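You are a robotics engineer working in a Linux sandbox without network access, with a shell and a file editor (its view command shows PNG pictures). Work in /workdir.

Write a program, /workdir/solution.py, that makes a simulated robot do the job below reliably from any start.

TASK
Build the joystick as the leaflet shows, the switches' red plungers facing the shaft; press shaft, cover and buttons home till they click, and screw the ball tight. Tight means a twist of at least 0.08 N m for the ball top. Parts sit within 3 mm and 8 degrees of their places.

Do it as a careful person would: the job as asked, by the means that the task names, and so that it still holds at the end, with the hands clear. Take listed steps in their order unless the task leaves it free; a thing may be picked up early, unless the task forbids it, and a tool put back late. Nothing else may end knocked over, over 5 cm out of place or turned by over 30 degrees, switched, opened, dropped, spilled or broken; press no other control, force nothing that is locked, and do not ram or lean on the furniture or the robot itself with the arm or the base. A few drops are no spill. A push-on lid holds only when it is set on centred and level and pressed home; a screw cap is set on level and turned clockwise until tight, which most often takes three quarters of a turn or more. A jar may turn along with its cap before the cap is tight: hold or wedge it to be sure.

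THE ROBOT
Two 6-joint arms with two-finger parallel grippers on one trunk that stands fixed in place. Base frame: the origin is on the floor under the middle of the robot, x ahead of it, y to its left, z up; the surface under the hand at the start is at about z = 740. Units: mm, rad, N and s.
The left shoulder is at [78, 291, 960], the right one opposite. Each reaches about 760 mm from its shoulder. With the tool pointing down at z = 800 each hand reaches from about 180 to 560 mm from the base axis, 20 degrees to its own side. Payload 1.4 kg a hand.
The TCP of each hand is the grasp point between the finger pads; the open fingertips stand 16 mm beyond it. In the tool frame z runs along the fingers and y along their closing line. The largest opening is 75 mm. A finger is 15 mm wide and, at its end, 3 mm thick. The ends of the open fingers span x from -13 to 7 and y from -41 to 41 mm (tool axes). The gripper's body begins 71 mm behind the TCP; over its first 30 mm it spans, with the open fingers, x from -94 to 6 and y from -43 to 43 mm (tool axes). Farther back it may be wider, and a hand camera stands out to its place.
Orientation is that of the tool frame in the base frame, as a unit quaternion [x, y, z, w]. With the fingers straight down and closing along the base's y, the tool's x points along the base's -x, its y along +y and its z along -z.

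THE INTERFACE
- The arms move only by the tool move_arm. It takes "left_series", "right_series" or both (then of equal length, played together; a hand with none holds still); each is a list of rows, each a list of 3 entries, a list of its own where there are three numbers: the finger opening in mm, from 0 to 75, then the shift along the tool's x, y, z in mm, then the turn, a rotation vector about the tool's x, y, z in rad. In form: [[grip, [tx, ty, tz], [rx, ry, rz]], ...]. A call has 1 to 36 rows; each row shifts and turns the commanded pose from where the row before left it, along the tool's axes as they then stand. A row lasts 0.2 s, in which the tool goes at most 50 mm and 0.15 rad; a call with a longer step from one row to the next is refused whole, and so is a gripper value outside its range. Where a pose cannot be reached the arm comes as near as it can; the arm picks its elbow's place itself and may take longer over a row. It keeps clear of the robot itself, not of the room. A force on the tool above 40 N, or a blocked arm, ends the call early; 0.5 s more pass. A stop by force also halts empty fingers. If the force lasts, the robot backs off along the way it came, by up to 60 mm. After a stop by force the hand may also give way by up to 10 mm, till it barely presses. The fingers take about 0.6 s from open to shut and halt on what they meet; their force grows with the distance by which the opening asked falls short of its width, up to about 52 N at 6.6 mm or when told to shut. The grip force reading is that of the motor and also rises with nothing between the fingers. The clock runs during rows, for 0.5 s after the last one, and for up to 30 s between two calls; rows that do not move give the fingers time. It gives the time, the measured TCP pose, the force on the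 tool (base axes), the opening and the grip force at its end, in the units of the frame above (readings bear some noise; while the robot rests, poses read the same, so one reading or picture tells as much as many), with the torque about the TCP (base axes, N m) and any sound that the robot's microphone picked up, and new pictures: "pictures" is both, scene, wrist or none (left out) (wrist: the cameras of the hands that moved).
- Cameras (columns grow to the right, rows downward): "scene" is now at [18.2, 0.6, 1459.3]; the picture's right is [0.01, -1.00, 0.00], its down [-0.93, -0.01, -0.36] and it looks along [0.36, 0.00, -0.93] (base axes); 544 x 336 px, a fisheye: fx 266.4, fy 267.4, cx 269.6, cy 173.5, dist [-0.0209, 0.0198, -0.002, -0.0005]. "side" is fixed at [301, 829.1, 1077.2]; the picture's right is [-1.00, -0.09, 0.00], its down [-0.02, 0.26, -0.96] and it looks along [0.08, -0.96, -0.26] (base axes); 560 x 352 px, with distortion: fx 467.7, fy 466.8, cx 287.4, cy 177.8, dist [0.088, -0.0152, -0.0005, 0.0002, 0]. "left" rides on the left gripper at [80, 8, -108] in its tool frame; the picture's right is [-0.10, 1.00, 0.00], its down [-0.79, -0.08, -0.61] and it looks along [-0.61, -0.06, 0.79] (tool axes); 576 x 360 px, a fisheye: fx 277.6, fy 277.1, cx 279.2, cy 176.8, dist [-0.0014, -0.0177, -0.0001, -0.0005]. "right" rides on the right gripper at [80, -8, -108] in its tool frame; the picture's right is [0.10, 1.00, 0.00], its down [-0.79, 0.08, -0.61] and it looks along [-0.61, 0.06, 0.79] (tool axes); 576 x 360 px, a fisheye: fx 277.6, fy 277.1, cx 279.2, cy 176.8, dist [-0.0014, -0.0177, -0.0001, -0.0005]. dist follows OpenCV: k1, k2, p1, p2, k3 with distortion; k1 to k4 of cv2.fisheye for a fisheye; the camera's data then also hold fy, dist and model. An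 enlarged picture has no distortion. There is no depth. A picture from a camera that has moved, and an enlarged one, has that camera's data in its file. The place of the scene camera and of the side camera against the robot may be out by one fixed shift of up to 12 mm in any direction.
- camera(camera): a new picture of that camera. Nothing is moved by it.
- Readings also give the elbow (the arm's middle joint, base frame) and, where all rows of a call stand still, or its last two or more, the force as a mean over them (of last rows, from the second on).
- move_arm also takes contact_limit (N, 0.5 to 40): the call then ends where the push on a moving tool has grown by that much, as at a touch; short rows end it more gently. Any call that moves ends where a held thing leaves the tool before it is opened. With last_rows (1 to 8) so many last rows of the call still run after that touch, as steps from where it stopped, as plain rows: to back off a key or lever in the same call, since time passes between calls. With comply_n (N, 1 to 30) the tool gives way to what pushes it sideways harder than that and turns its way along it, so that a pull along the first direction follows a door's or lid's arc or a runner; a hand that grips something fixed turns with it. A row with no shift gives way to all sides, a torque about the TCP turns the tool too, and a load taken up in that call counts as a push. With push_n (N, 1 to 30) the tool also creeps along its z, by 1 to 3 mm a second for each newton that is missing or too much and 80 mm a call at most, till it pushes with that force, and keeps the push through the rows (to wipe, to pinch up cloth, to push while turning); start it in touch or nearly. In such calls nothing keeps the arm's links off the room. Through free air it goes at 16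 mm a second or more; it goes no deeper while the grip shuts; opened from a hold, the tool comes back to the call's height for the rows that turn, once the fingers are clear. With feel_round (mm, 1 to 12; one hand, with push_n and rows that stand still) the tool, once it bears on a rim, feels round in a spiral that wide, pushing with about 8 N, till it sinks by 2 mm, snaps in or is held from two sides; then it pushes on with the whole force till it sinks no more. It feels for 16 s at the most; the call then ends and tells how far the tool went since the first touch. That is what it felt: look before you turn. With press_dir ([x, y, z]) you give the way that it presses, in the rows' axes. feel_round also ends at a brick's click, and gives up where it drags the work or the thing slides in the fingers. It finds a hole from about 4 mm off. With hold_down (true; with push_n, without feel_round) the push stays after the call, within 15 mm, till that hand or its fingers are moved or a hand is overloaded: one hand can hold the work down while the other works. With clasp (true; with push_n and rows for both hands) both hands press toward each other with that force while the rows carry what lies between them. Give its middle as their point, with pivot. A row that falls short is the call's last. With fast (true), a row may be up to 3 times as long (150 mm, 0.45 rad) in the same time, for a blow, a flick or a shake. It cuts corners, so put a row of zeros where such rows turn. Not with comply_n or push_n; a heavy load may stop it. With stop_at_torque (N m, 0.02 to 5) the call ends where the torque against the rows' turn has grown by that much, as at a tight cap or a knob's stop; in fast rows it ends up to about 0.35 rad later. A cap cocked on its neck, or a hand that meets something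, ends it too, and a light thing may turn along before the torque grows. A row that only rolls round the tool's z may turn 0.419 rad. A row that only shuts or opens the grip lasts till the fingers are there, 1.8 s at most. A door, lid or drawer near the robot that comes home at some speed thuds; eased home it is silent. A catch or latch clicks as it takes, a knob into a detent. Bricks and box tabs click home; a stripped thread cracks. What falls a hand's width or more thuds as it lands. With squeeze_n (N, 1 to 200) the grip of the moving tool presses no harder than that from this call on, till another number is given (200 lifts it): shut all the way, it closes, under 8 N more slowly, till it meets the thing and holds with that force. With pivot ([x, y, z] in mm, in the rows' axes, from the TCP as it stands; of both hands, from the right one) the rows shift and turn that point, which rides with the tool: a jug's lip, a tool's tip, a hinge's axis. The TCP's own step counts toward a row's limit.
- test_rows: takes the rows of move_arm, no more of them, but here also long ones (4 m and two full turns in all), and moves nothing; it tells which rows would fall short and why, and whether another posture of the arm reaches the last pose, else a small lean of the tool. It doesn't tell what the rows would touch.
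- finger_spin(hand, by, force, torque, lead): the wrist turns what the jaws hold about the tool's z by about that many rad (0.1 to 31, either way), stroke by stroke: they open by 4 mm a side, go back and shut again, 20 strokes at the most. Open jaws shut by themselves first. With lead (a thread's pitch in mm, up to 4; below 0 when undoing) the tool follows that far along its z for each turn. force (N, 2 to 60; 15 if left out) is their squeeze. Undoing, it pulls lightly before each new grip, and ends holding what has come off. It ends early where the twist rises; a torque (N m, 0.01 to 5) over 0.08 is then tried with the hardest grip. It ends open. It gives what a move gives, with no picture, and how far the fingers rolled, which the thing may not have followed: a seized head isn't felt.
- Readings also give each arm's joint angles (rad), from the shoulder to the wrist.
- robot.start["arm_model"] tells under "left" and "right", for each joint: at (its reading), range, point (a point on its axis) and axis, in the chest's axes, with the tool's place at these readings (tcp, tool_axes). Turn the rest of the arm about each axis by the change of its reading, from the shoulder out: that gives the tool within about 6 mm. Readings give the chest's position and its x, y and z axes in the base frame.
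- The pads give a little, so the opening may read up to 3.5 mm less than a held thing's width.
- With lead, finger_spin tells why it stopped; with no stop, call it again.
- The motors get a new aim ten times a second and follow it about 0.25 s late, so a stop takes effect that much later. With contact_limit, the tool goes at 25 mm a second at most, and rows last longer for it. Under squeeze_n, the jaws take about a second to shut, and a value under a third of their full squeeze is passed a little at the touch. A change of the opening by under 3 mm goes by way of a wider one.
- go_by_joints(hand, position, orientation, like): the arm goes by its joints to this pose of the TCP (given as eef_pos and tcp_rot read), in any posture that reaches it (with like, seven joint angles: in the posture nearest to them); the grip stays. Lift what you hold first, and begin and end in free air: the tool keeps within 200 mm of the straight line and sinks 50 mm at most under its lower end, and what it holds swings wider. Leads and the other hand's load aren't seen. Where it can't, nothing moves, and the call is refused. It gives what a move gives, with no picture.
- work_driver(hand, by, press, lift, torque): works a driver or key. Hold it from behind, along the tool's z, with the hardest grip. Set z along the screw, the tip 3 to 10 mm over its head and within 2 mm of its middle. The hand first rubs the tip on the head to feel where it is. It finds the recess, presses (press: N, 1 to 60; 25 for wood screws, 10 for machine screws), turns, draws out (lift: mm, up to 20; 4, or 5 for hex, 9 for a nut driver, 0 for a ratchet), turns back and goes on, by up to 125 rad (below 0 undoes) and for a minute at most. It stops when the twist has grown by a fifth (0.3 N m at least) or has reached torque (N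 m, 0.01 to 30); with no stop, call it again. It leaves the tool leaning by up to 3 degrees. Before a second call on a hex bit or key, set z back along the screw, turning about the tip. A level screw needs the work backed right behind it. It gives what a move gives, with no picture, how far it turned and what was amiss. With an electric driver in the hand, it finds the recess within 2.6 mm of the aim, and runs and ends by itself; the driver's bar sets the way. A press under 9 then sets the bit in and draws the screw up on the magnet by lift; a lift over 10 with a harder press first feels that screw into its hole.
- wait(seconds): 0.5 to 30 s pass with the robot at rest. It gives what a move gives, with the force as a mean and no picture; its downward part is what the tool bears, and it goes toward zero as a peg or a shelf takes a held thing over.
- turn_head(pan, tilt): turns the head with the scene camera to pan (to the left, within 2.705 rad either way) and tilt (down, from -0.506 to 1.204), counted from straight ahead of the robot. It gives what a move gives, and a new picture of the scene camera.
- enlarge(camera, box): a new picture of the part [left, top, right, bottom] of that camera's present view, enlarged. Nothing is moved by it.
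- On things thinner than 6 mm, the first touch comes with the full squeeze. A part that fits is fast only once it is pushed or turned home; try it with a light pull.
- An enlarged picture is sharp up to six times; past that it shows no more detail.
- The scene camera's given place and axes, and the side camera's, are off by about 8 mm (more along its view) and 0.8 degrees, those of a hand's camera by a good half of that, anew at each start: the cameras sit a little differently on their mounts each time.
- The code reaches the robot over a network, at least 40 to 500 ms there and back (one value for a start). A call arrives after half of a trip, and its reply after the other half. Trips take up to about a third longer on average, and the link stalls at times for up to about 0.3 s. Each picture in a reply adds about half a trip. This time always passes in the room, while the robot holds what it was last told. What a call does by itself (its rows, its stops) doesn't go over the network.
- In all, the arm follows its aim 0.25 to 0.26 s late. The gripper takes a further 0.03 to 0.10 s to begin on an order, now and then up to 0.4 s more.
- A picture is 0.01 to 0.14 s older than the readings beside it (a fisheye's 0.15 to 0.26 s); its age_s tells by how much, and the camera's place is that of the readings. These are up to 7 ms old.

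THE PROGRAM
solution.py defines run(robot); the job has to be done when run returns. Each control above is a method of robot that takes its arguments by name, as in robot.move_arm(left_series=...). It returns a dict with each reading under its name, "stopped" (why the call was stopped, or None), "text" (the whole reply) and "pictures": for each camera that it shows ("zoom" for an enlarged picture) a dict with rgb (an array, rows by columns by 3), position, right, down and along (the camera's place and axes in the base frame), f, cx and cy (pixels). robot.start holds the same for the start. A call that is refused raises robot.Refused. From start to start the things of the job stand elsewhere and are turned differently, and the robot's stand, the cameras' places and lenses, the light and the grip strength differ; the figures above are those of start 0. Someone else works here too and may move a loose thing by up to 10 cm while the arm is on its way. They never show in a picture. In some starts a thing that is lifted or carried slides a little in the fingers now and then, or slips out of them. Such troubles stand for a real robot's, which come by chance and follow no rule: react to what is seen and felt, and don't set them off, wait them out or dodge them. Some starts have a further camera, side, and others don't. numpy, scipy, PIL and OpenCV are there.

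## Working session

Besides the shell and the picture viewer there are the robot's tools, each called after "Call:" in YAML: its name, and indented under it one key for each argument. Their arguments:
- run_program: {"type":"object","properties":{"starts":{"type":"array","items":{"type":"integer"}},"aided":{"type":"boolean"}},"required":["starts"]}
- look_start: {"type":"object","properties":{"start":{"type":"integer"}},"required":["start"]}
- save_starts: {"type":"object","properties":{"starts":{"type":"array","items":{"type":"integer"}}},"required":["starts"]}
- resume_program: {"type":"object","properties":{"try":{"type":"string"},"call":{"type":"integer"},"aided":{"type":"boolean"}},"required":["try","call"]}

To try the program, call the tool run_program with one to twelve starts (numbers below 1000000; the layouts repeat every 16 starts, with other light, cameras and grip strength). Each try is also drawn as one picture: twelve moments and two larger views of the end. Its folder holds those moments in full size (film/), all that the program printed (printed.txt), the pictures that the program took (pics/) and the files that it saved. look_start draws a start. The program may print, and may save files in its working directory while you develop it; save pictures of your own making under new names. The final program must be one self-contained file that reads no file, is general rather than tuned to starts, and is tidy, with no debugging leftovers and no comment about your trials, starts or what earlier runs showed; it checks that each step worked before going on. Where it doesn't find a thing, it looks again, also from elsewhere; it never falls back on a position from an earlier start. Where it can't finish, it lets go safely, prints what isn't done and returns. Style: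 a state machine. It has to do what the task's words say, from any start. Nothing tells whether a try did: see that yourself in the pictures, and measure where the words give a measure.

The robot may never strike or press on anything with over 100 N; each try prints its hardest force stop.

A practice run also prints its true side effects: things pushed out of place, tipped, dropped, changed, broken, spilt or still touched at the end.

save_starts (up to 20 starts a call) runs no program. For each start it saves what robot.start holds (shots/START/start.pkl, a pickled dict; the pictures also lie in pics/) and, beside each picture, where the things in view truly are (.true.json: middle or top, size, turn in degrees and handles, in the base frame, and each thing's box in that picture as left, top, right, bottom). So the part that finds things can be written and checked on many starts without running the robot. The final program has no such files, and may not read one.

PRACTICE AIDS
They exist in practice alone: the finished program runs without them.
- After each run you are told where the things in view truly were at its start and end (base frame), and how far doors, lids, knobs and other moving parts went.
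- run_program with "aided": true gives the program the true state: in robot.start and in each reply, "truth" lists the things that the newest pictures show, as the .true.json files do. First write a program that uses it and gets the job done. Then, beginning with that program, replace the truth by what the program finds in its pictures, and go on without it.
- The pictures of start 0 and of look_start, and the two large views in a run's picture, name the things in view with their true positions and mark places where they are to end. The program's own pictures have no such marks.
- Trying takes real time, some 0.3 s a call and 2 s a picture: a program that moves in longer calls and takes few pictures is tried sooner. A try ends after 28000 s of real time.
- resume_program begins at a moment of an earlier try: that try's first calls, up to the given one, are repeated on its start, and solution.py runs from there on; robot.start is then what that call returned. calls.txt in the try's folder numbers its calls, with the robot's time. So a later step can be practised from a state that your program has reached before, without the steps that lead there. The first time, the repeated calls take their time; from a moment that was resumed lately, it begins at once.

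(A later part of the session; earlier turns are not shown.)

Call:
run_program:
  starts: [234,248,249,250,251,253,254,255,258,259,260,261]
  aided: true

```text
start 234: the program ran to its end; ended at 1590 s after 885 calls; force stops 0; side effects: none; picture: runs/053_start234/film.png
truly, at the start (base frame, mm): joystick base middle [481.0, 80.0, 756.0], turned -90.0 degrees; micro switch middle [344.0, -93.0, 745.0], turned 88.0 degrees; micro switch middle [386.0, 43.0, 745.0], turned -81.0 degrees; micro switch middle [378.0, 220.0, 745.0], turned -89.0 degrees; micro switch middle [330.0, 76.0, 745.0], turned 56.0 degrees; actuator ring middle [557.0, -25.0, 746.0], turned 46.0 degrees; dust sleeve middle [307.0, -13.0, 756.0], turned -13.0 degrees; steel shaft middle [490.0, -20.0, 791.0], turned -120.0 degrees; joystick cover middle [597.0, 275.0, 764.0], turned -161.0 degrees; fire button middle [484.0, 271.0, 754.0], turned -141.0 degrees; fire button middle [601.0, 74.0, 754.0], turned -130.0 degrees; ball top middle [387.0, -13.0, 757.0], turned 5.0 degrees; address label middle [563.0, 435.0, 815.0], turned -90.0 degrees; parts holder middle [477.0, -43.0, 748.0], turned -120.0 degrees; brown mailer right inner wall middle [424.0, 556.0, 741.0], turned to 0.0 degrees (shut 90.0, open 0.0); label feeder middle [607.0, 435.0, 777.0], turned -90.0 degrees
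truly, at the end (base frame, mm): joystick base middle [481.0, 80.0, 756.0], turned -90.0 degrees; micro switch middle [500.0, 103.0, 769.0], turned 0.0 degrees; micro switch middle [520.0, 77.0, 769.0], turned -90.0 degrees; micro switch middle [494.0, 58.0, 769.0], turned -180.0 degrees; micro switch middle [474.0, 83.0, 769.0], turned 92.0 degrees; actuator ring middle [497.0, 80.0, 770.0], turned 64.0 degrees; dust sleeve middle [496.0, 80.0, 817.0], turned -90.0 degrees; steel shaft middle [497.0, 80.0, 797.0], turned -91.0 degrees; joystick cover middle [481.0, 80.0, 777.0], turned -90.0 degrees; fire button middle [437.0, 58.0, 783.0], turned 113.0 degrees; fire button middle [437.0, 102.0, 783.0], turned -117.0 degrees; ball top middle [452.0, 514.0, 757.0], turned 79.0 degrees; brown mailer right front ear middle [347.0, 623.0, 741.0], turned to -0.0 degrees (shut 90.0, open 0.0); brown mailer right inner wall middle [424.0, 556.0, 741.0], turned to 0.0 degrees (shut 90.0, open 0.0); brown mailer right wall top middle [424.0, 585.0, 741.0], turned to 0.0 degrees (shut 90.0, open 0.0); brown mailer right outer wall middle [424.0, 615.0, 741.0], turned to -0.0 degrees (shut 90.0, open 0.0)
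truly, parts that move: brown mailer right inner wall turns from 90 (shut) to 0 (open) degrees: 0 at the start, 0 to 0 on the way, 0 at the end; brown mailer right front ear turns from 90 (shut) to 0 (open) degrees: -0 at the start, -0 to -0 on the way, -0 at the end; brown mailer right wall top turns from 90 (shut) to 0 (open) degrees: 0 at the start, 0 to 0 on the way, 0 at the end; brown mailer right outer wall turns from 90 (shut) to 0 (open) degrees: -0 at the start, -0 to -0 on the way, -0 at the end; brown mailer right back ear turns from 90 (shut) to 0 (open) degrees: 0 at the start, 0 to 0 on the way, 0 at the end

start 248: the program ran to its end; ended at 1703 s after 1060 calls; force stops 0; side effects: none; picture: runs/053_start248/film.png
truly, at the start (base frame, mm): joystick base middle [429.0, 2.0, 756.0], turned -85.0 degrees; micro switch middle [326.0, 1.0, 745.0], turned 117.0 degrees; micro switch middle [291.0, -123.0, 745.0], turned -107.0 degrees; micro switch middle [293.0, -184.0, 745.0], turned -25.0 degrees; micro switch middle [562.0, -68.0, 745.0], turned -127.0 degrees; actuator ring middle [579.0, -238.0, 746.0], turned -102.0 degrees; dust sleeve middle [298.0, 79.0, 756.0], turned -128.0 degrees; steel shaft middle [485.0, -167.0, 791.0], turned -74.0 degrees; joystick cover middle [471.0, 155.0, 764.0], turned 19.0 degrees; fire button middle [361.0, -124.0, 754.0], turned -71.0 degrees; fire button middle [336.0, 186.0, 754.0], turned -76.0 degrees; ball top middle [583.0, 20.0, 757.0], turned 131.0 degrees; parts holder middle [492.0, -193.0, 748.0], turned -74.0 degrees; address label middle [513.0, 335.0, 815.0], turned -90.0 degrees; label feeder middle [557.0, 335.0, 777.0], turned -90.0 degrees; brown mailer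 right inner wall middle [374.0, 456.0, 741.0], turned to 0.0 degrees (shut 90.0, open 0.0)
truly, at the end (base frame, mm): joystick base middle [431.0, 12.0, 756.0], turned -94.0 degrees; micro switch middle [470.0, 6.0, 769.0], turned -94.0 degrees; micro switch middle [443.0, -12.0, 769.0], turned 176.0 degrees; micro switch middle [425.0, 15.0, 769.0], turned 86.0 degrees; micro switch middle [452.0, 33.0, 769.0], turned -4.0 degrees; actuator ring middle [448.0, 10.0, 770.0], turned -101.0 degrees; dust sleeve middle [448.0, 11.0, 817.0], turned 36.0 degrees; steel shaft middle [447.0, 11.0, 797.0], turned -94.0 degrees; joystick cover middle [431.0, 12.0, 777.0], turned -94.0 degrees; fire button middle [389.0, 37.0, 783.0], turned 78.0 degrees; fire button middle [386.0, -7.0, 783.0], turned -47.0 degrees; ball top middle [447.0, 11.0, 851.0], turned 130.0 degrees; brown mailer right front ear middle [297.0, 523.0, 741.0], turned to -0.0 degrees (shut 90.0, open 0.0); brown mailer right inner wall middle [374.0, 456.0, 741.0], turned to 0.0 degrees (shut 90.0, open 0.0); brown mailer right wall top middle [374.0, 485.0, 741.0], turned to 0.0 degrees (shut 90.0, open 0.0); brown mailer right outer wall middle [374.0, 515.0, 741.0], turned to -0.0 degrees (shut 90.0, open 0.0)
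truly, parts that move: brown mailer right inner wall turns from 90 (shut) to 0 (open) degrees: 0 at the start, 0 to 0 on the way, 0 at the end; brown mailer right front ear turns from 90 (shut) to 0 (open) degrees: -0 at the start, -0 to -0 on the way, -0 at the end; brown mailer right wall top turns from 90 (shut) to 0 (open) degrees: 0 at the start, 0 to 0 on the way, 0 at the end; brown mailer right outer wall turns from 90 (shut) to 0 (open) degrees: -0 at the start, -0 to -0 on the way, -0 at the end

start 249: the program ran to its end; ended at 3041 s after 1222 calls; force stops 0; side effects: none; picture: runs/053_start249/film.png
truly, at the start (base frame, mm): joystick base middle [451.0, 96.0, 756.0], turned -90.0 degrees; micro switch middle [307.0, -82.0, 745.0], turned 2.0 degrees; micro switch middle [550.0, 40.0, 745.0], turned -106.0 degrees; micro switch middle [241.0, -130.0, 745.0], turned 62.0 degrees; micro switch middle [272.0, 136.0, 745.0], turned 49.0 degrees; actuator ring middle [503.0, -89.0, 746.0], turned 137.0 degrees; dust sleeve middle [369.0, -13.0, 756.0], turned -8.0 degrees; steel shaft middle [440.0, -10.0, 791.0], turned -89.0 degrees; joystick cover middle [432.0, 249.0, 764.0], turned 117.0 degrees; fire button middle [308.0, 215.0, 754.0], turned -9.0 degrees; fire button middle [344.0, 138.0, 754.0], turned -30.0 degrees; ball top middle [246.0, -31.0, 757.0], turned 107.0 degrees; parts holder middle [441.0, -37.0, 748.0], turned -89.0 degrees; address label middle [463.0, 435.0, 815.0], turned -90.0 degrees; label feeder middle [507.0, 435.0, 777.0], turned -90.0 degrees; leaflet middle [699.0, 71.0, 873.0], turned -85.0 degrees
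truly, at the end (base frame, mm): joystick base middle [451.0, 94.0, 756.0], turned -89.0 degrees; micro switch middle [444.0, 96.0, 769.0], turned 90.0 degrees; micro switch middle [465.0, 71.0, 769.0], turned -179.0 degrees; micro switch middle [470.0, 117.0, 769.0], turned 0.0 degrees; micro switch middle [490.0, 91.0, 769.0], turned -90.0 degrees; actuator ring middle [467.0, 94.0, 770.0], turned 153.0 degrees; dust sleeve middle [369.0, -13.0, 756.0], turned -8.0 degrees; steel shaft middle [467.0, 94.0, 797.0], turned 92.0 degrees; joystick cover middle [419.0, 236.0, 764.0], turned 45.0 degrees; fire button middle [308.0, 215.0, 754.0], turned -9.0 degrees; fire button middle [344.0, 138.0, 754.0], turned -30.0 degrees; ball top middle [246.0, -31.0, 757.0], turned 107.0 degrees; address label middle [463.0, 435.0, 815.0], turned -90.0 degrees; brown mailer right inner wall middle [324.0, 556.0, 741.0], turned to 0.0 degrees (shut 90.0, open 0.0); brown mailer right wall top middle [324.0, 585.0, 741.0], turned to 0.0 degrees (shut 90.0, open 0.0); brown mailer right front ear middle [247.0, 623.0, 741.0], turned to -0.0 degrees (shut 90.0, open 0.0)
truly, parts that move: brown mailer right inner wall turns from 90 (shut) to 0 (open) degrees: 0 at the start, 0 to 0 on the way, 0 at the end; brown mailer right wall top turns from 90 (shut) to 0 (open) degrees: 0 at the start, 0 to 0 on the way, 0 at the end; brown mailer right front ear turns from 90 (shut) to 0 (open) degrees: -0 at the start, -0 to -0 on the way, -0 at the end; brown mailer right outer wall turns from 90 (shut) to 0 (open) degrees: -0 at the start, -0 to -0 on the way, -0 at the end

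start 250: the program ran to its end; ended at 1183 s after 836 calls; force stops 0; side effects: none; picture: runs/053_start250/film.png
truly, at the start (base frame, mm): joystick base middle [481.0, 80.0, 756.0], turned -90.0 degrees; micro switch middle [344.0, -93.0, 745.0], turned 88.0 degrees; micro switch middle [386.0, 43.0, 745.0], turned -81.0 degrees; micro switch middle [378.0, 220.0, 745.0], turned -89.0 degrees; micro switch middle [330.0, 76.0, 745.0], turned 56.0 degrees; actuator ring middle [557.0, -25.0, 746.0], turned 46.0 degrees; dust sleeve middle [307.0, -13.0, 756.0], turned -13.0 degrees; steel shaft middle [490.0, -20.0, 791.0], turned -120.0 degrees; joystick cover middle [597.0, 275.0, 764.0], turned -161.0 degrees; fire button middle [484.0, 271.0, 754.0], turned -141.0 degrees; fire button middle [601.0, 74.0, 754.0], turned -130.0 degrees; ball top middle [387.0, -13.0, 757.0], turned 5.0 degrees; address label middle [563.0, 435.0, 815.0], turned -90.0 degrees; brown mailer right inner wall middle [424.0, 556.0, 741.0], turned to 0.0 degrees (shut 90.0, open 0.0); brown mailer right wall top middle [424.0, 585.0, 741.0], turned to 0.0 degrees (shut 90.0, open 0.0); label feeder middle [607.0, 435.0, 777.0], turned -90.0 degrees
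truly, at the end (base frame, mm): joystick base middle [481.0, 80.0, 756.0], turned -90.0 degrees; micro switch middle [500.0, 103.0, 769.0], turned 0.0 degrees; micro switch middle [520.0, 77.0, 769.0], turned -90.0 degrees; micro switch middle [494.0, 58.0, 769.0], turned -180.0 degrees; micro switch middle [474.0, 83.0, 769.0], turned 92.0 degrees; actuator ring middle [497.0, 80.0, 770.0], turned -102.0 degrees; dust sleeve middle [497.0, 80.0, 817.0], turned -90.0 degrees; steel shaft middle [497.0, 80.0, 797.0], turned -89.0 degrees; joystick cover middle [481.0, 80.0, 777.0], turned -90.0 degrees; fire button middle [437.0, 58.0, 783.0], turned 113.0 degrees; fire button middle [437.0, 102.0, 783.0], turned -120.0 degrees; ball top middle [563.0, 59.0, 757.0], turned 118.0 degrees; brown mailer right front ear middle [347.0, 623.0, 741.0], turned to -0.0 degrees (shut 90.0, open 0.0); brown mailer right inner wall middle [424.0, 556.0, 741.0], turned to 0.0 degrees (shut 90.0, open 0.0); brown mailer right wall top middle [424.0, 585.0, 741.0], turned to 0.0 degrees (shut 90.0, open 0.0); brown mailer right outer wall middle [424.0, 615.0, 741.0], turned to -0.0 degrees (shut 90.0, open 0.0)
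truly, parts that move: brown mailer right inner wall turns from 90 (shut) to 0 (open) degrees: 0 at the start, 0 to 0 on the way, 0 at the end; brown mailer right wall top turns from 90 (shut) to 0 (open) degrees: 0 at the start, 0 to 0 on the way, 0 at the end; brown mailer right front ear turns from 90 (shut) to 0 (open) degrees: -0 at the start, -0 to -0 on the way, -0 at the end; brown mailer right outer wall turns from 90 (shut) to 0 (open) degrees: -0 at the start, -0 to -0 on the way, -0 at the end

start 251: the program ran to its end; ended at 1418 s after 766 calls; force stops 0; side effects: none; picture: runs/053_start251/film.png
truly, at the start (base frame, mm): joystick base middle [516.0, 20.0, 756.0], turned -93.0 degrees; micro switch middle [370.0, -37.0, 745.0], turned -141.0 degrees; micro switch middle [388.0, 50.0, 745.0], turned 163.0 degrees; micro switch middle [574.0, -122.0, 745.0], turned 102.0 degrees; micro switch middle [297.0, 173.0, 745.0], turned 110.0 degrees; actuator ring middle [410.0, -136.0, 746.0], turned -15.0 degrees; dust sleeve middle [325.0, -157.0, 756.0], turned 30.0 degrees; steel shaft middle [479.0, -109.0, 791.0], turned -97.0 degrees; joystick cover middle [424.0, 240.0, 764.0], turned 108.0 degrees; fire button middle [502.0, 139.0, 754.0], turned 117.0 degrees; fire button middle [267.0, 273.0, 754.0], turned 68.0 degrees; ball top middle [578.0, -179.0, 757.0], turned -163.0 degrees; parts holder middle [476.0, -136.0, 748.0], turned -97.0 degrees; address label middle [513.0, 385.0, 815.0], turned -90.0 degrees; label feeder middle [557.0, 385.0, 777.0], turned -90.0 degrees
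truly, at the end (base frame, mm): joystick base middle [517.0, 26.0, 756.0], turned -111.0 degrees; micro switch middle [521.0, 0.0, 769.0], turned 159.0 degrees; micro switch middle [553.0, 9.0, 769.0], turned -111.0 degrees; micro switch middle [543.0, 40.0, 769.0], turned -22.0 degrees; micro switch middle [512.0, 31.0, 769.0], turned 69.0 degrees; actuator ring middle [532.0, 20.0, 770.0], turned -21.0 degrees; dust sleeve middle [532.0, 20.0, 817.0], turned 39.0 degrees; steel shaft middle [532.0, 20.0, 797.0], turned -111.0 degrees; joystick cover middle [517.0, 26.0, 777.0], turned -111.0 degrees; fire button middle [484.0, 62.0, 783.0], turned 82.0 degrees; fire button middle [468.0, 21.0, 783.0], turned -73.0 degrees; ball top middle [532.0, 20.0, 851.0], turned -139.0 degrees; brown mailer right front ear middle [297.0, 573.0, 741.0], turned to -0.0 degrees (shut 90.0, open 0.0); brown mailer right inner wall middle [374.0, 506.0, 741.0], turned to 0.0 degrees (shut 90.0, open 0.0); brown mailer right wall top middle [374.0, 535.0, 741.0], turned to 0.0 degrees (shut 90.0, open 0.0); brown mailer right outer wall middle [374.0, 565.0, 741.0], turned to -0.0 degrees (shut 90.0, open 0.0)
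truly, parts that move: brown mailer right front ear turns from 90 (shut) to 0 (open) degrees: -0 at the start, -0 to -0 on the way, -0 at the end; brown mailer right inner wall turns from 90 (shut) to 0 (open) degrees: 0 at the start, 0 to 0 on the way, 0 at the end; brown mailer right wall top turns from 90 (shut) to 0 (open) degrees: 0 at the start, 0 to 0 on the way, 0 at the end; brown mailer right outer wall turns from 90 (shut) to 0 (open) degrees: -0 at the start, -0 to -0 on the way, -0 at the end

start 253: the program ran to its end; ended at 1159 s after 740 calls; force stops 0; side effects: none; picture: runs/053_start253/film.png
truly, at the start (base frame, mm): joystick base middle [409.0, -49.0, 756.0], turned -90.0 degrees; micro switch middle [548.0, -267.0, 745.0], turned -133.0 degrees; micro switch middle [385.0, -163.0, 745.0], turned 138.0 degrees; micro switch middle [303.0, 166.0, 745.0], turned -70.0 degrees; micro switch middle [512.0, 20.0, 745.0], turned 149.0 degrees; actuator ring middle [421.0, -309.0, 746.0], turned -77.0 degrees; dust sleeve middle [341.0, 52.0, 756.0], turned 167.0 degrees; steel shaft middle [475.0, -147.0, 791.0], turned -82.0 degrees; joystick cover middle [481.0, 123.0, 764.0], turned -180.0 degrees; fire button middle [305.0, -148.0, 754.0], turned 129.0 degrees; fire button middle [291.0, -50.0, 754.0], turned -82.0 degrees; ball top middle [539.0, -43.0, 757.0], turned 173.0 degrees; address label middle [513.0, 285.0, 815.0], turned -90.0 degrees; label feeder middle [557.0, 285.0, 777.0], turned -90.0 degrees; brown mailer right inner wall middle [374.0, 406.0, 741.0], turned to 0.0 degrees (shut 90.0, open 0.0); brown mailer right wall top middle [374.0, 435.0, 741.0], turned to 0.0 degrees (shut 90.0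, open 0.0)
truly, at the end (base frame, mm): joystick base middle [409.0, -49.0, 756.0], turned -90.0 degrees; micro switch middle [448.0, -52.0, 769.0], turned -89.0 degrees; micro switch middle [402.0, -45.0, 769.0], turned 89.0 degrees; micro switch middle [422.0, -72.0, 769.0], turned -180.0 degrees; micro switch middle [428.0, -26.0, 769.0], turned 0.0 degrees; actuator ring middle [425.0, -49.0, 770.0], turned 13.0 degrees; dust sleeve middle [425.0, -49.0, 817.0], turned 152.0 degrees; steel shaft middle [425.0, -49.0, 797.0], turned -89.0 degrees; joystick cover middle [409.0, -49.0, 777.0], turned -90.0 degrees; fire button middle [365.0, -71.0, 783.0], turned 129.0 degrees; fire button middle [365.0, -27.0, 783.0], turned -112.0 degrees; ball top middle [492.0, -66.0, 756.0], turned 12.0 degrees; brown mailer right front ear middle [297.0, 473.0, 741.0], turned to -0.0 degrees (shut 90.0, open 0.0); brown mailer right wall top middle [374.0, 435.0, 741.0], turned to 0.0 degrees (shut 90.0, open 0.0); brown mailer right inner wall middle [374.0, 406.0, 741.0], turned to 0.0 degrees (shut 90.0, open 0.0); brown mailer right outer wall middle [374.0, 465.0, 741.0], turned to -0.0 degrees (shut 90.0, open 0.0)
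truly, parts that move: brown mailer right inner wall turns from 90 (shut) to 0 (open) degrees: 0 at the start, 0 to 0 on the way, 0 at the end; brown mailer right wall top turns from 90 (shut) to 0 (open) degrees: 0 at the start, 0 to 0 on the way, 0 at the end; brown mailer right front ear turns from 90 (shut) to 0 (open) degrees: -0 at the start, -0 to -0 on the way, -0 at the end; brown mailer right outer wall turns from 90 (shut) to 0 (open) degrees: -0 at the start, -0 to -0 on the way, -0 at the end

start 254: the program ran to its end; ended at 1126 s after 771 calls; force stops 0; side effects: none; picture: runs/053_start254/film.png
truly, at the start (base frame, mm): joystick base middle [351.0, -59.0, 756.0], turned -2.0 degrees; micro switch middle [232.0, -16.0, 745.0], turned 99.0 degrees; micro switch middle [249.0, -185.0, 745.0], turned -93.0 degrees; micro switch middle [488.0, -149.0, 745.0], turned 30.0 degrees; micro switch middle [229.0, 47.0, 745.0], turned -122.0 degrees; actuator ring middle [431.0, -156.0, 746.0], turned -113.0 degrees; dust sleeve middle [386.0, 272.0, 756.0], turned -147.0 degrees; steel shaft middle [442.0, -31.0, 791.0], turned -87.0 degrees; joystick cover middle [467.0, 144.0, 764.0], turned 65.0 degrees; fire button middle [286.0, 126.0, 754.0], turned 59.0 degrees; fire button middle [293.0, 358.0, 754.0], turned 101.0 degrees; ball top middle [530.0, -49.0, 757.0], turned -104.0 degrees; parts holder middle [443.0, -58.0, 748.0], turned -87.0 degrees; address label middle [463.0, 435.0, 815.0], turned -90.0 degrees; label feeder middle [507.0, 435.0, 777.0], turned -90.0 degrees; leaflet middle [695.0, 101.0, 873.0], turned -98.0 degrees
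truly, at the end (base frame, mm): joystick base middle [336.0, -53.0, 756.0], turned -6.0 degrees; micro switch middle [315.0, -32.0, 769.0], turned 85.0 degrees; micro switch middle [359.0, -43.0, 769.0], turned -96.0 degrees; micro switch middle [332.0, -59.0, 769.0], turned 173.0 degrees; micro switch middle [342.0, -15.0, 769.0], turned -6.0 degrees; actuator ring middle [337.0, -37.0, 770.0], turned -80.0 degrees; dust sleeve middle [337.0, -37.0, 817.0], turned -121.0 degrees; steel shaft middle [337.0, -37.0, 797.0], turned 172.0 degrees; joystick cover middle [336.0, -53.0, 777.0], turned -6.0 degrees; fire button middle [353.0, -99.0, 783.0], turned 129.0 degrees; fire button middle [309.0, -95.0, 783.0], turned -68.0 degrees; ball top middle [337.0, -37.0, 851.0], turned -48.0 degrees; address label middle [463.0, 435.0, 815.0], turned -90.0 degrees; brown mailer right inner wall middle [324.0, 556.0, 741.0], turned to 0.0 degrees (shut 90.0, open 0.0); brown mailer right wall top middle [324.0, 585.0, 741.0], turned to 0.0 degrees (shut 90.0, open 0.0); brown mailer right front ear middle [247.0, 623.0, 741.0], turned to -0.0 degrees (shut 90.0, open 0.0)
truly, parts that move: brown mailer right inner wall turns from 90 (shut) to 0 (open) degrees: 0 at the start, 0 to 0 on the way, 0 at the end; brown mailer right wall top turns from 90 (shut) to 0 (open) degrees: 0 at the start, 0 to 0 on the way, 0 at the end; brown mailer right front ear turns from 90 (shut) to 0 (open) degrees: -0 at the start, -0 to -0 on the way, -0 at the end

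start 255: the program ran to its end; ended at 796 s after 452 calls; force stops 0; side effects: none; picture: runs/053_start255/film.png
truly, at the start (base frame, mm): joystick base middle [379.0, -34.0, 756.0], turned -87.0 degrees; micro switch middle [379.0, -148.0, 745.0], turned -103.0 degrees; micro switch middle [486.0, -71.0, 745.0], turned 65.0 degrees; micro switch middle [317.0, -137.0, 745.0], turned 104.0 degrees; micro switch middle [324.0, -198.0, 745.0], turned -12.0 degrees; actuator ring middle [219.0, -4.0, 746.0], turned 117.0 degrees; dust sleeve middle [216.0, -61.0, 756.0], turned -10.0 degrees; steel shaft middle [457.0, -161.0, 791.0], turned -85.0 degrees; joystick cover middle [359.0, 104.0, 764.0], turned -74.0 degrees; fire button middle [299.0, -276.0, 754.0], turned -172.0 degrees; fire button middle [330.0, 283.0, 754.0], turned -43.0 degrees; ball top middle [488.0, 96.0, 757.0], turned 54.0 degrees; parts holder middle [459.0, -188.0, 748.0], turned -85.0 degrees; address label middle [463.0, 335.0, 815.0], turned -90.0 degrees; leaflet middle [666.0, 12.0, 873.0], turned -85.0 degrees; label feeder middle [507.0, 335.0, 777.0], turned -90.0 degrees
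truly, at the end (base frame, mm): joystick base middle [379.0, -34.0, 756.0], turned -87.0 degrees; micro switch middle [393.0, -56.0, 769.0], turned -178.0 degrees; micro switch middle [466.0, -84.0, 745.0], turned -41.0 degrees; micro switch middle [372.0, -31.0, 769.0], turned 92.0 degrees; micro switch middle [418.0, -34.0, 769.0], turned -87.0 degrees; actuator ring middle [219.0, -4.0, 746.0], turned 117.0 degrees; dust sleeve middle [216.0, -61.0, 756.0], turned -10.0 degrees; steel shaft middle [457.0, -161.0, 791.0], turned -85.0 degrees; joystick cover middle [359.0, 104.0, 764.0], turned -74.0 degrees; fire button middle [299.0, -276.0, 754.0], turned -172.0 degrees; fire button middle [330.0, 283.0, 754.0], turned -43.0 degrees; ball top middle [488.0, 96.0, 757.0], turned 54.0 degrees; brown mailer right front ear middle [247.0, 523.0, 741.0], turned to -0.0 degrees (shut 90.0, open 0.0); brown mailer right inner wall middle [324.0, 456.0, 741.0], turned to 0.0 degrees (shut 90.0, open 0.0); brown mailer right wall top middle [324.0, 485.0, 741.0], turned to 0.0 degrees (shut 90.0, open 0.0); brown mailer right outer wall middle [324.0, 515.0, 741.0], turned to -0.0 degrees (shut 90.0, open 0.0)
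truly, parts that move: brown mailer right front ear turns from 90 (shut) to 0 (open) degrees: -0 at the start, -0 to -0 on the way, -0 at the end; brown mailer right inner wall turns from 90 (shut) to 0 (open) degrees: 0 at the start, 0 to 0 on the way, 0 at the end; brown mailer right wall top turns from 90 (shut) to 0 (open) degrees: 0 at the start, 0 to 0 on the way, 0 at the end; brown mailer right outer wall turns from 90 (shut) to 0 (open) degrees: -0 at the start, -0 to -0 on the way, -0 at the end

start 258: the program crashed; ended at 1444 s after 565 calls; force stops 0; side effects: none; picture: runs/053_start258/film.png
truly, at the start (base frame, mm): joystick base middle [479.0, -220.0, 756.0], turned 90.0 degrees; micro switch middle [362.0, -40.0, 745.0], turned -104.0 degrees; micro switch middle [223.0, -58.0, 745.0], turned -155.0 degrees; micro switch middle [351.0, 87.0, 745.0], turned 84.0 degrees; micro switch middle [330.0, 202.0, 745.0], turned 92.0 degrees; actuator ring middle [310.0, -114.0, 746.0], turned 132.0 degrees; dust sleeve middle [290.0, -39.0, 756.0], turned 152.0 degrees; steel shaft middle [436.0, -68.0, 791.0], turned -104.0 degrees; joystick cover middle [461.0, 221.0, 764.0], turned -107.0 degrees; fire button middle [547.0, 27.0, 754.0], turned 169.0 degrees; fire button middle [397.0, 69.0, 754.0], turned -102.0 degrees; ball top middle [459.0, 95.0, 757.0], turned -162.0 degrees; parts holder middle [430.0, -94.0, 748.0], turned -104.0 degrees; leaflet middle [702.0, 106.0, 873.0], turned -83.0 degrees; address label middle [463.0, 435.0, 815.0], turned -90.0 degrees; label feeder middle [507.0, 435.0, 777.0], turned -90.0 degrees
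truly, at the end (base frame, mm): joystick base middle [479.0, -220.0, 756.0], turned 90.0 degrees; micro switch middle [485.0, -223.0, 769.0], turned -91.0 degrees; micro switch middle [459.0, -242.0, 769.0], turned 179.0 degrees; micro switch middle [466.0, -197.0, 769.0], turned -2.0 degrees; micro switch middle [440.0, -216.0, 769.0], turned 90.0 degrees; actuator ring middle [310.0, -114.0, 746.0], turned 132.0 degrees; dust sleeve middle [290.0, -39.0, 756.0], turned 152.0 degrees; steel shaft middle [463.0, -220.0, 797.0], turned -90.0 degrees; joystick cover middle [461.0, 221.0, 764.0], turned -107.0 degrees; fire button middle [547.0, 27.0, 754.0], turned 169.0 degrees; fire button middle [397.0, 69.0, 754.0], turned -102.0 degrees; ball top middle [459.0, 95.0, 757.0], turned -162.0 degrees; address label middle [463.0, 435.0, 815.0], turned -90.0 degrees; brown mailer right inner wall middle [324.0, 556.0, 741.0], turned to 0.0 degrees (shut 90.0, open 0.0); brown mailer right wall top middle [324.0, 585.0, 741.0], turned to 0.0 degrees (shut 90.0, open 0.0); brown mailer right outer wall middle [324.0, 615.0, 741.0], turned to -0.0 degrees (shut 90.0, open 0.0)
truly, parts that move: brown mailer right inner wall turns from 90 (shut) to 0 (open) degrees: 0 at the start, 0 to 0 on the way, 0 at the end; brown mailer right wall top turns from 90 (shut) to 0 (open) degrees: 0 at the start, 0 to 0 on the way, 0 at the end; brown mailer right front ear turns from 90 (shut) to 0 (open) degrees: -0 at the start, -0 to -0 on the way, -0 at the end; brown mailer right outer wall turns from 90 (shut) to 0 (open) degrees: -0 at the start, -0 to -0 on the way, -0 at the end
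 132, 0) ('sleeve', 290, -39, 756, 152, 0) (' shaft', 463, -220, 797, -90, 0) (' cover', 461, 221, 764, -107, 0) ('button', 547, 27, 754, 169, 0) ('button', 397, 69, 754, -102, 0) ('ll top', 459, 95, 757, -162, 0)
== survey call 509 clock 1317 real 2362
519 survey []
== look_around call 519 clock 1322 real 2372
== sight call 519 clock 1322 real 2372
== choose call 519 clock 1322 real 2372
== seek call 519 clock 1322 real 2372
527 survey []
528 hunt shaft dark 0.71 193 [271.9 578.8 754.5] 85 [314.1 528.4 740. ]
534 see shaft 0.25 173 [-3.6  4.7 -7.7  1.2  0.9  2.1]
537 survey []
538 hunt shaft dark 0.53 183 [274.3 580.  677.4] 45 [314.1 528.4 740. ]
544 see shaft 0.07 179 [  0.6   1.9  52.4 -15.8  -0.7   3.7]
547 survey []
548 hunt shaft dark 0.61 186 [290.7 574.2 769.5] 85 [314.1 528.4 740. ]
554 see shaft 0.35 183 [-1.3 -1.4 -5.9  0.8  0.5 -0.6]
557 survey []
558 hunt shaft dark 0.71 182 [279.7 583.1 737.5] 45 [314.1 528.4 740. ]
562 see shaft 0.11 175 [-4.6 -5.1  5.   0.  -4.5 -6.3]
565 survey []
  return _methods._mean(a, axis=axis, dtype=dtype,
  ret = um.true_divide(
Traceback (most recent call last):
  File "solution.py", line 2796, in run
    job.run(job.prepare)
    ~~~~~~~^^^^^^^^^^^^^
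  File "solution.py", line 2131, in run
    state = state()
  File "solution.py", line 2293, in seek
    self.eyes.hunt(arm, part, lead)
    ~~~~~~~~~~~~~~^^^^^^^^^^^^^^^^^
  File "solution.py", line 1919, in hunt
    survey, base = self.scan_from_hand(arm, lead), self.world.the(BASE)
                   ~~~~~~~~~~~~~~~~~~~^^^^^^^^^^^
  File "solution.py", line 1914, in scan_from_hand
    return Survey(self.world, view)
  File "solution.py", line 1130, in __init__
    bench = cv2.fillConvexPoly(np.zeros(self.picture.size[::-1], np.uint8), self.rim, 1)
cv2.error: OpenCV(4.12.0) /io/opencv/modules/imgproc/src/drawing.cpp:2404: error: (-215:Assertion failed) points.checkVector(2, CV_32S) >= 0 in function 'fillConvexPoly'

start 259: the program ran to its end; ended at 1222 s after 770 calls; force stops 0; side effects: none; picture: runs/053_start259/film.png
truly, at the start (base frame, mm): joystick base middle [459.0, 32.0, 756.0], turned -81.0 degrees; micro switch middle [375.0, -60.0, 745.0], turned 85.0 degrees; micro switch middle [618.0, -111.0, 745.0], turned -78.0 degrees; micro switch middle [454.0, -98.0, 745.0], turned -8.0 degrees; micro switch middle [650.0, 65.0, 745.0], turned 89.0 degrees; actuator ring middle [341.0, 228.0, 746.0], turned 111.0 degrees; dust sleeve middle [357.0, -165.0, 756.0], turned -116.0 degrees; steel shaft middle [524.0, -140.0, 791.0], turned -57.0 degrees; joystick cover middle [454.0, 223.0, 764.0], turned 12.0 degrees; fire button middle [311.0, -103.0, 754.0], turned 35.0 degrees; fire button middle [306.0, 86.0, 754.0], turned 74.0 degrees; ball top middle [601.0, -3.0, 757.0], turned -149.0 degrees; brown mailer right front ear middle [347.0, 573.0, 741.0], turned to -0.0 degrees (shut 90.0, open 0.0); brown mailer right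 inner wall middle [424.0, 506.0, 741.0], turned to 0.0 degrees (shut 90.0, open 0.0); brown mailer right wall top middle [424.0, 535.0, 741.0], turned to 0.0 degrees (shut 90.0, open 0.0); brown mailer right outer wall middle [424.0, 565.0, 741.0], turned to -0.0 degrees (shut 90.0, open 0.0)
truly, at the end (base frame, mm): joystick base middle [464.0, 46.0, 756.0], turned -92.0 degrees; micro switch middle [458.0, 49.0, 769.0], turned 87.0 degrees; micro switch middle [485.0, 68.0, 769.0], turned -3.0 degrees; micro switch middle [477.0, 23.0, 769.0], turned 178.0 degrees; micro switch middle [503.0, 41.0, 769.0], turned -93.0 degrees; actuator ring middle [481.0, 45.0, 770.0], turned 75.0 degrees; dust sleeve middle [480.0, 45.0, 817.0], turned -117.0 degrees; steel shaft middle [480.0, 45.0, 797.0], turned -91.0 degrees; joystick cover middle [464.0, 46.0, 777.0], turned -92.0 degrees; fire button middle [421.0, 70.0, 783.0], turned -103.0 degrees; fire button middle [420.0, 26.0, 783.0], turned -33.0 degrees; ball top middle [480.0, 45.0, 851.0], turned -122.0 degrees; brown mailer right front ear middle [347.0, 573.0, 741.0], turned to -0.0 degrees (shut 90.0, open 0.0); brown mailer right inner wall middle [424.0, 506.0, 741.0], turned to 0.0 degrees (shut 90.0, open 0.0); brown mailer right wall top middle [424.0, 535.0, 741.0], turned to 0.0 degrees (shut 90.0, open 0.0); brown mailer right outer wall middle [424.0, 565.0, 741.0], turned to -0.0 degrees (shut 90.0, open 0.0)
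truly, parts that move: brown mailer right front ear turns from 90 (shut) to 0 (open) degrees: -0 at the start, -0 to -0 on the way, -0 at the end; brown mailer right inner wall turns from 90 (shut) to 0 (open) degrees: 0 at the start, 0 to 0 on the way, 0 at the end; brown mailer right wall top turns from 90 (shut) to 0 (open) degrees: 0 at the start, 0 to 0 on the way, 0 at the end; brown mailer right outer wall turns from 90 (shut) to 0 (open) degrees: -0 at the start, -0 to -0 on the way, -0 at the end

start 260: the program ran to its end; ended at 1234 s after 830 calls; force stops 0; side effects: none; picture: runs/053_start260/film.png
truly, at the start (base frame, mm): joystick base middle [486.0, -50.0, 756.0], turned 88.0 degrees; micro switch middle [383.0, -155.0, 745.0], turned 88.0 degrees; micro switch middle [283.0, -279.0, 745.0], turned 158.0 degrees; micro switch middle [546.0, 59.0, 745.0], turned 8.0 degrees; micro switch middle [301.0, -136.0, 745.0], turned 167.0 degrees; actuator ring middle [348.0, 2.0, 746.0], turned -52.0 degrees; dust sleeve middle [428.0, -226.0, 756.0], turned 88.0 degrees; steel shaft middle [505.0, -171.0, 791.0], turned -102.0 degrees; joystick cover middle [452.0, 144.0, 764.0], turned -87.0 degrees; fire button middle [367.0, -60.0, 754.0], turned -123.0 degrees; fire button middle [353.0, 191.0, 754.0], turned -94.0 degrees; ball top middle [291.0, 90.0, 757.0], turned 48.0 degrees; parts holder middle [499.0, -198.0, 748.0], turned -102.0 degrees; address label middle [513.0, 335.0, 815.0], turned -90.0 degrees; label feeder middle [557.0, 335.0, 777.0], turned -90.0 degrees; brown mailer right inner wall middle [374.0, 456.0, 741.0], turned to 0.0 degrees (shut 90.0, open 0.0)
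truly, at the end (base frame, mm): joystick base middle [508.0, -35.0, 756.0], turned 85.0 degrees; micro switch middle [496.0, -12.0, 769.0], turned -5.0 degrees; micro switch middle [469.0, -29.0, 769.0], turned 86.0 degrees; micro switch middle [486.0, -56.0, 769.0], turned 175.0 degrees; micro switch middle [514.0, -39.0, 769.0], turned -95.0 degrees; actuator ring middle [491.0, -34.0, 770.0], turned 33.0 degrees; dust sleeve middle [492.0, -34.0, 817.0], turned -156.0 degrees; steel shaft middle [492.0, -34.0, 797.0], turned -95.0 degrees; joystick cover middle [508.0, -35.0, 777.0], turned 85.0 degrees; fire button middle [553.0, -17.0, 783.0], turned -143.0 degrees; fire button middle [550.0, -61.0, 783.0], turned -143.0 degrees; ball top middle [492.0, -34.0, 857.0], turned 46.0 degrees; brown mailer right front ear middle [297.0, 523.0, 741.0], turned to -0.0 degrees (shut 90.0, open 0.0); brown mailer right inner wall middle [374.0, 456.0, 741.0], turned to 0.0 degrees (shut 90.0, open 0.0); brown mailer right wall top middle [374.0, 485.0, 741.0], turned to 0.0 degrees (shut 90.0, open 0.0); brown mailer right outer wall middle [374.0, 515.0, 741.0], turned to -0.0 degrees (shut 90.0, open 0.0)
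truly, parts that move: brown mailer right inner wall turns from 90 (shut) to 0 (open) degrees: 0 at the start, 0 to 0 on the way, 0 at the end; brown mailer right front ear turns from 90 (shut) to 0 (open) degrees: -0 at the start, -0 to -0 on the way, -0 at the end; brown mailer right wall top turns from 90 (shut) to 0 (open) degrees: 0 at the start, 0 to 0 on the way, 0 at the end; brown mailer right outer wall turns from 90 (shut) to 0 (open) degrees: -0 at the start, -0 to -0 on the way, -0 at the end

start 261: the program ran to its end; ended at 2750 s after 848 calls; force stops 0; side effects: none; picture: runs/053_start261/film.png
truly, at the start (base frame, mm): joystick base middle [354.0, -82.0, 756.0], turned -90.0 degrees; micro switch middle [242.0, -109.0, 745.0], turned -54.0 degrees; micro switch middle [488.0, -127.0, 745.0], turned -92.0 degrees; micro switch middle [479.0, -50.0, 745.0], turned 124.0 degrees; micro switch middle [245.0, -307.0, 745.0], turned -126.0 degrees; actuator ring middle [238.0, -224.0, 746.0], turned 55.0 degrees; dust sleeve middle [321.0, -314.0, 756.0], turned 18.0 degrees; steel shaft middle [432.0, -186.0, 791.0], turned -87.0 degrees; joystick cover middle [434.0, 70.0, 764.0], turned -123.0 degrees; fire button middle [301.0, 63.0, 754.0], turned -62.0 degrees; fire button middle [245.0, 46.0, 754.0], turned -40.0 degrees; ball top middle [366.0, -212.0, 757.0], turned -29.0 degrees; parts holder middle [434.0, -213.0, 748.0], turned -87.0 degrees; address label middle [463.0, 285.0, 815.0], turned -90.0 degrees; label feeder middle [507.0, 285.0, 777.0], turned -90.0 degrees; brown mailer right inner wall middle [324.0, 406.0, 741.0], turned to 0.0 degrees (shut 90.0, open 0.0)
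truly, at the end (base frame, mm): joystick base middle [354.0, -82.0, 756.0], turned -90.0 degrees; micro switch middle [347.0, -79.0, 769.0], turned 90.0 degrees; micro switch middle [392.0, -85.0, 769.0], turned -89.0 degrees; micro switch middle [373.0, -59.0, 769.0], turned 0.0 degrees; micro switch middle [367.0, -105.0, 769.0], turned -179.0 degrees; actuator ring middle [238.0, -224.0, 746.0], turned 55.0 degrees; dust sleeve middle [321.0, -314.0, 756.0], turned 18.0 degrees; steel shaft middle [472.0, -155.0, 745.0], turned -93.0 degrees; joystick cover middle [434.0, 70.0, 764.0], turned -123.0 degrees; fire button middle [301.0, 63.0, 754.0], turned -62.0 degrees; fire button middle [245.0, 46.0, 754.0], turned -40.0 degrees; ball top middle [314.0, -255.0, 757.0], turned -31.0 degrees; brown mailer right front ear middle [247.0, 473.0, 741.0], turned to -0.0 degrees (shut 90.0, open 0.0); brown mailer right wall top middle [324.0, 435.0, 741.0], turned to 0.0 degrees (shut 90.0, open 0.0); brown mailer right inner wall middle [324.0, 406.0, 741.0], turned to 0.0 degrees (shut 90.0, open 0.0); brown mailer right outer wall middle [324.0, 465.0, 741.0], turned to -0.0 degrees (shut 90.0, open 0.0)
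truly, parts that move: brown mailer right inner wall turns from 90 (shut) to 0 (open) degrees: 0 at the start, 0 to 0 on the way, 0 at the end; brown mailer right front ear turns from 90 (shut) to 0 (open) degrees: -0 at the start, -0 to -0 on the way, -0 at the end; brown mailer right wall top turns from 90 (shut) to 0 (open) degrees: 0 at the start, 0 to 0 on the way, 0 at the end; brown mailer right outer wall turns from 90 (shut) to 0 (open) degrees: -0 at the start, -0 to -0 on the way, -0 at the end; brown mailer front wall turns from 90 (shut) to 0 (open) degrees: 0 at the start, 0 to 0 on the way, 0 at the end
```

```bash
cd /workdir && cp final_v2.py solution.py && cat > rep2.sh <<'P'
#!/bin/bash
for d in /workdir/runs/$1_start*; do echo "## $(basename $d) $(grep '^==' $d/printed.txt | tail -1)"; awk '/ plan /{p=$3" "$4} /^== /{c=$4} /Trouble|Not done|is built|Traceback/{print c" ["p"] "substr($0,1,100)}' $d/printed.txt | sed 's/Trouble in //' | head -${2:-16}; done
P
chmod +x rep2.sh; ./rep2.sh 053
```

```text
## 053_start234 == finish call 882 clock 1586 real 2156
80 [switch 2] carry: TEST DROP
217 [shaft shaft] carry: TEST DROP
254 [shaft shaft] fetch: the shaft is caught on something
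345 [shaft shaft] insert: the shaft does not go in
382 [ring ring] fetch: the ring is not where it was
578 [ball ball] align: TEST DROP
594 [ball ball] seek: the ball is not found
623 [ball ball] fetch: the fingers do not get round the ball
643 [ball ball] seek: the ball is not found
660 [ball ball] set_down: the ball is not where it was
735 [ball ball] screw: the ball is not between the fingers
749 [ball ball] reach_ball: the ball is not on the shaft
812 [ball ball] fetch: the ball is caught on something
867 [ball ball] fetch: the ball is caught on something
882 [ball ball] Not done: ball
## 053_start248 == finish call 1057 clock 1696 real 2374
100 [switch 2] insert: TEST DROP
209 [shaft shaft] fetch: TEST DROP
261 [ring ring] align: TEST DROP
373 [button 2] align: TEST DROP
395 [button 2] check: the button 2 is not seen in its place
413 [button 2] check: the fingers did not get the button
462 [button 2] choose: no button is found
507 [button 2] fetch: the button is caught on something
617 [sleeve sleeve] fetch: the sleeve is not where it was
650 [sleeve sleeve] carry: TEST DROP
671 [sleeve sleeve] check: the sleeve is not seen in its place
686 [sleeve sleeve] check: the sleeve is not seen in its place
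708 [sleeve sleeve] fetch: the sleeve is caught on something
745 [sleeve sleeve] fetch: the sleeve is caught on something
810 [ball ball] fetch: TEST DROP
1057 [ball ball] The joystick is built.
## 053_start249 == finish call 1219 clock 3035 real 4106
56 [switch 1] fetch: the switch is not where it was
116 [switch 1] carry: TEST DROP
138 [switch 1] check: the switch 1 is not seen in its place
153 [switch 1] check: the switch 1 is not seen in its place
221 [switch 1] fetch: the switch is caught on something
265 [switch 1] fetch: the switch is caught on something
621 [shaft shaft] align: TEST DROP
691 [cover cover] peer: TEST DROP
739 [cover cover] choose: no cover is found
749 [cover cover] seek: the cover is not found
884 [cover cover] choose: no cover is found
894 [cover cover] seek: the cover is not found
1010 [cover cover] choose: no cover is found
1020 [cover cover] seek: the cover is not found
1154 [cover cover] choose: no cover is found
1164 [cover cover] seek: the cover is not found
## 053_start250 == finish call 833 clock 1174 real 1651
80 [switch 2] carry: TEST DROP
247 [ring ring] align: TEST DROP
266 [ring ring] check: the ring is not seen in its place
280 [ring ring] check: the ring is not seen in its place
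444 [button 2] fetch: the button is not where it was
563 [ball ball] align: TEST DROP
600 [ball ball] choose: no hand can bring the ball to its place
611 [ball ball] choose: no hand can bring the ball to its place
618 [ball ball] seek: the ball is not found
683 [ball ball] choose: no hand can bring the ball to its place
693 [ball ball] seek: the ball is not found
758 [ball ball] choose: no hand can bring the ball to its place
768 [ball ball] seek: the ball is not found
833 [ball ball] choose: no hand can bring the ball to its place
833 [ball ball] Not done: ball
## 053_start251 == finish call 762 clock 1404 real 2010
252 [shaft shaft] fetch: TEST DROP
762 [ball ball] The joystick is built.
## 053_start253 == finish call 737 clock 1154 real 1550
403 [ball ball] carry: TEST DROP
453 [ball ball] choose: no hand can bring the ball to its place
464 [ball ball] choose: no hand can bring the ball to its place
506 [ball ball] choose: no hand can bring the ball to its place
552 [ball ball] choose: no hand can bring the ball to its place
598 [ball ball] choose: no hand can bring the ball to its place
644 [ball ball] choose: no hand can bring the ball to its place
690 [ball ball] choose: no hand can bring the ball to its place
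736 [ball ball] choose: no hand can bring the ball to its place
737 [ball ball] Not done: ball
## 053_start254 == finish call 768 clock 1118 real 1543
100 [switch 2] carry: TEST DROP
321 [ring ring] carry: TEST DROP
768 [ball ball] The joystick is built.
## 053_start255 == finish call 448 clock 788 real 1183
37 [switch 1] fetch: TEST DROP
89 [switch 2] carry: TEST DROP
145 [switch 4] carry: TEST DROP
172 [switch 4] fetch: the switch is caught on something
208 [switch 4] fetch: the switch is caught on something
244 [switch 4] fetch: the switch is caught on something
280 [switch 4] fetch: the switch is caught on something
321 [switch 4] fetch: the switch is caught on something
356 [switch 4] fetch: the switch is caught on something
398 [switch 4] fetch: the switch is caught on something
433 [switch 4] fetch: the switch is caught on something
448 [switch 4] Not done: switch 4, shaft, ring, cover, button 1, button 2, sleeve, ball
## 053_start258 == seek call 519 clock 1322 real 2372
173 [switch 4] fetch: TEST DROP
232 [shaft shaft] align: TEST DROP
284 [shaft shaft] fetch: the shaft stands otherwise than was planned for
288 [shaft shaft] fetch: the shaft stands otherwise than was planned for
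305 [shaft shaft] seek: the shaft is not found
478 [shaft shaft] fetch: the shaft is not where it was
499 [shaft shaft] fetch: the shaft is not where it was
519 [shaft shaft] Traceback (most recent call last):
## 053_start259 == finish call 767 clock 1214 real 1806
29 [switch 1] fetch: TEST DROP
263 [ring ring] fetch: the ring is not where it was
308 [ring ring] align: TEST DROP
506 [ball ball] carry: TEST DROP
522 [ball ball] seek: the ball is not found
548 [ball ball] start_thread: a pose is out of reach
767 [ball ball] The joystick is built.
## 053_start260 == finish call 827 clock 1223 real 1729
396 [sleeve sleeve] fetch: TEST DROP
458 [ball ball] carry: TEST DROP
476 [ball ball] seek: the ball is not found
552 [ball ball] choose: no ball is found
562 [ball ball] seek: the ball is not found
632 [ball ball] fetch: the ball is not where it was
685 [ball ball] choose: no ball is found
695 [ball ball] seek: the ball is not found
780 [ball ball] choose: no ball is found
790 [ball ball] seek: the ball is not found
827 [ball ball] Not done: ball
## 053_start261 == finish call 844 clock 2742 real 4420
150 [shaft shaft] carry: TEST DROP
166 [shaft shaft] seek: the shaft is not found
329 [shaft shaft] fetch: the shaft is not where it was
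423 [shaft shaft] fetch: the shaft is not where it was
439 [shaft shaft] seek: the shaft is not found
590 [shaft shaft] fetch: the shaft is not where it was
768 [shaft shaft] fetch: the shaft is caught on something
812 [shaft shaft] fetch: the shaft is not where it was
829 [shaft shaft] fetch: the shaft is caught on something
844 [shaft shaft] Not done: shaft, ring, cover, button 1, button 2, sleeve, ball
```

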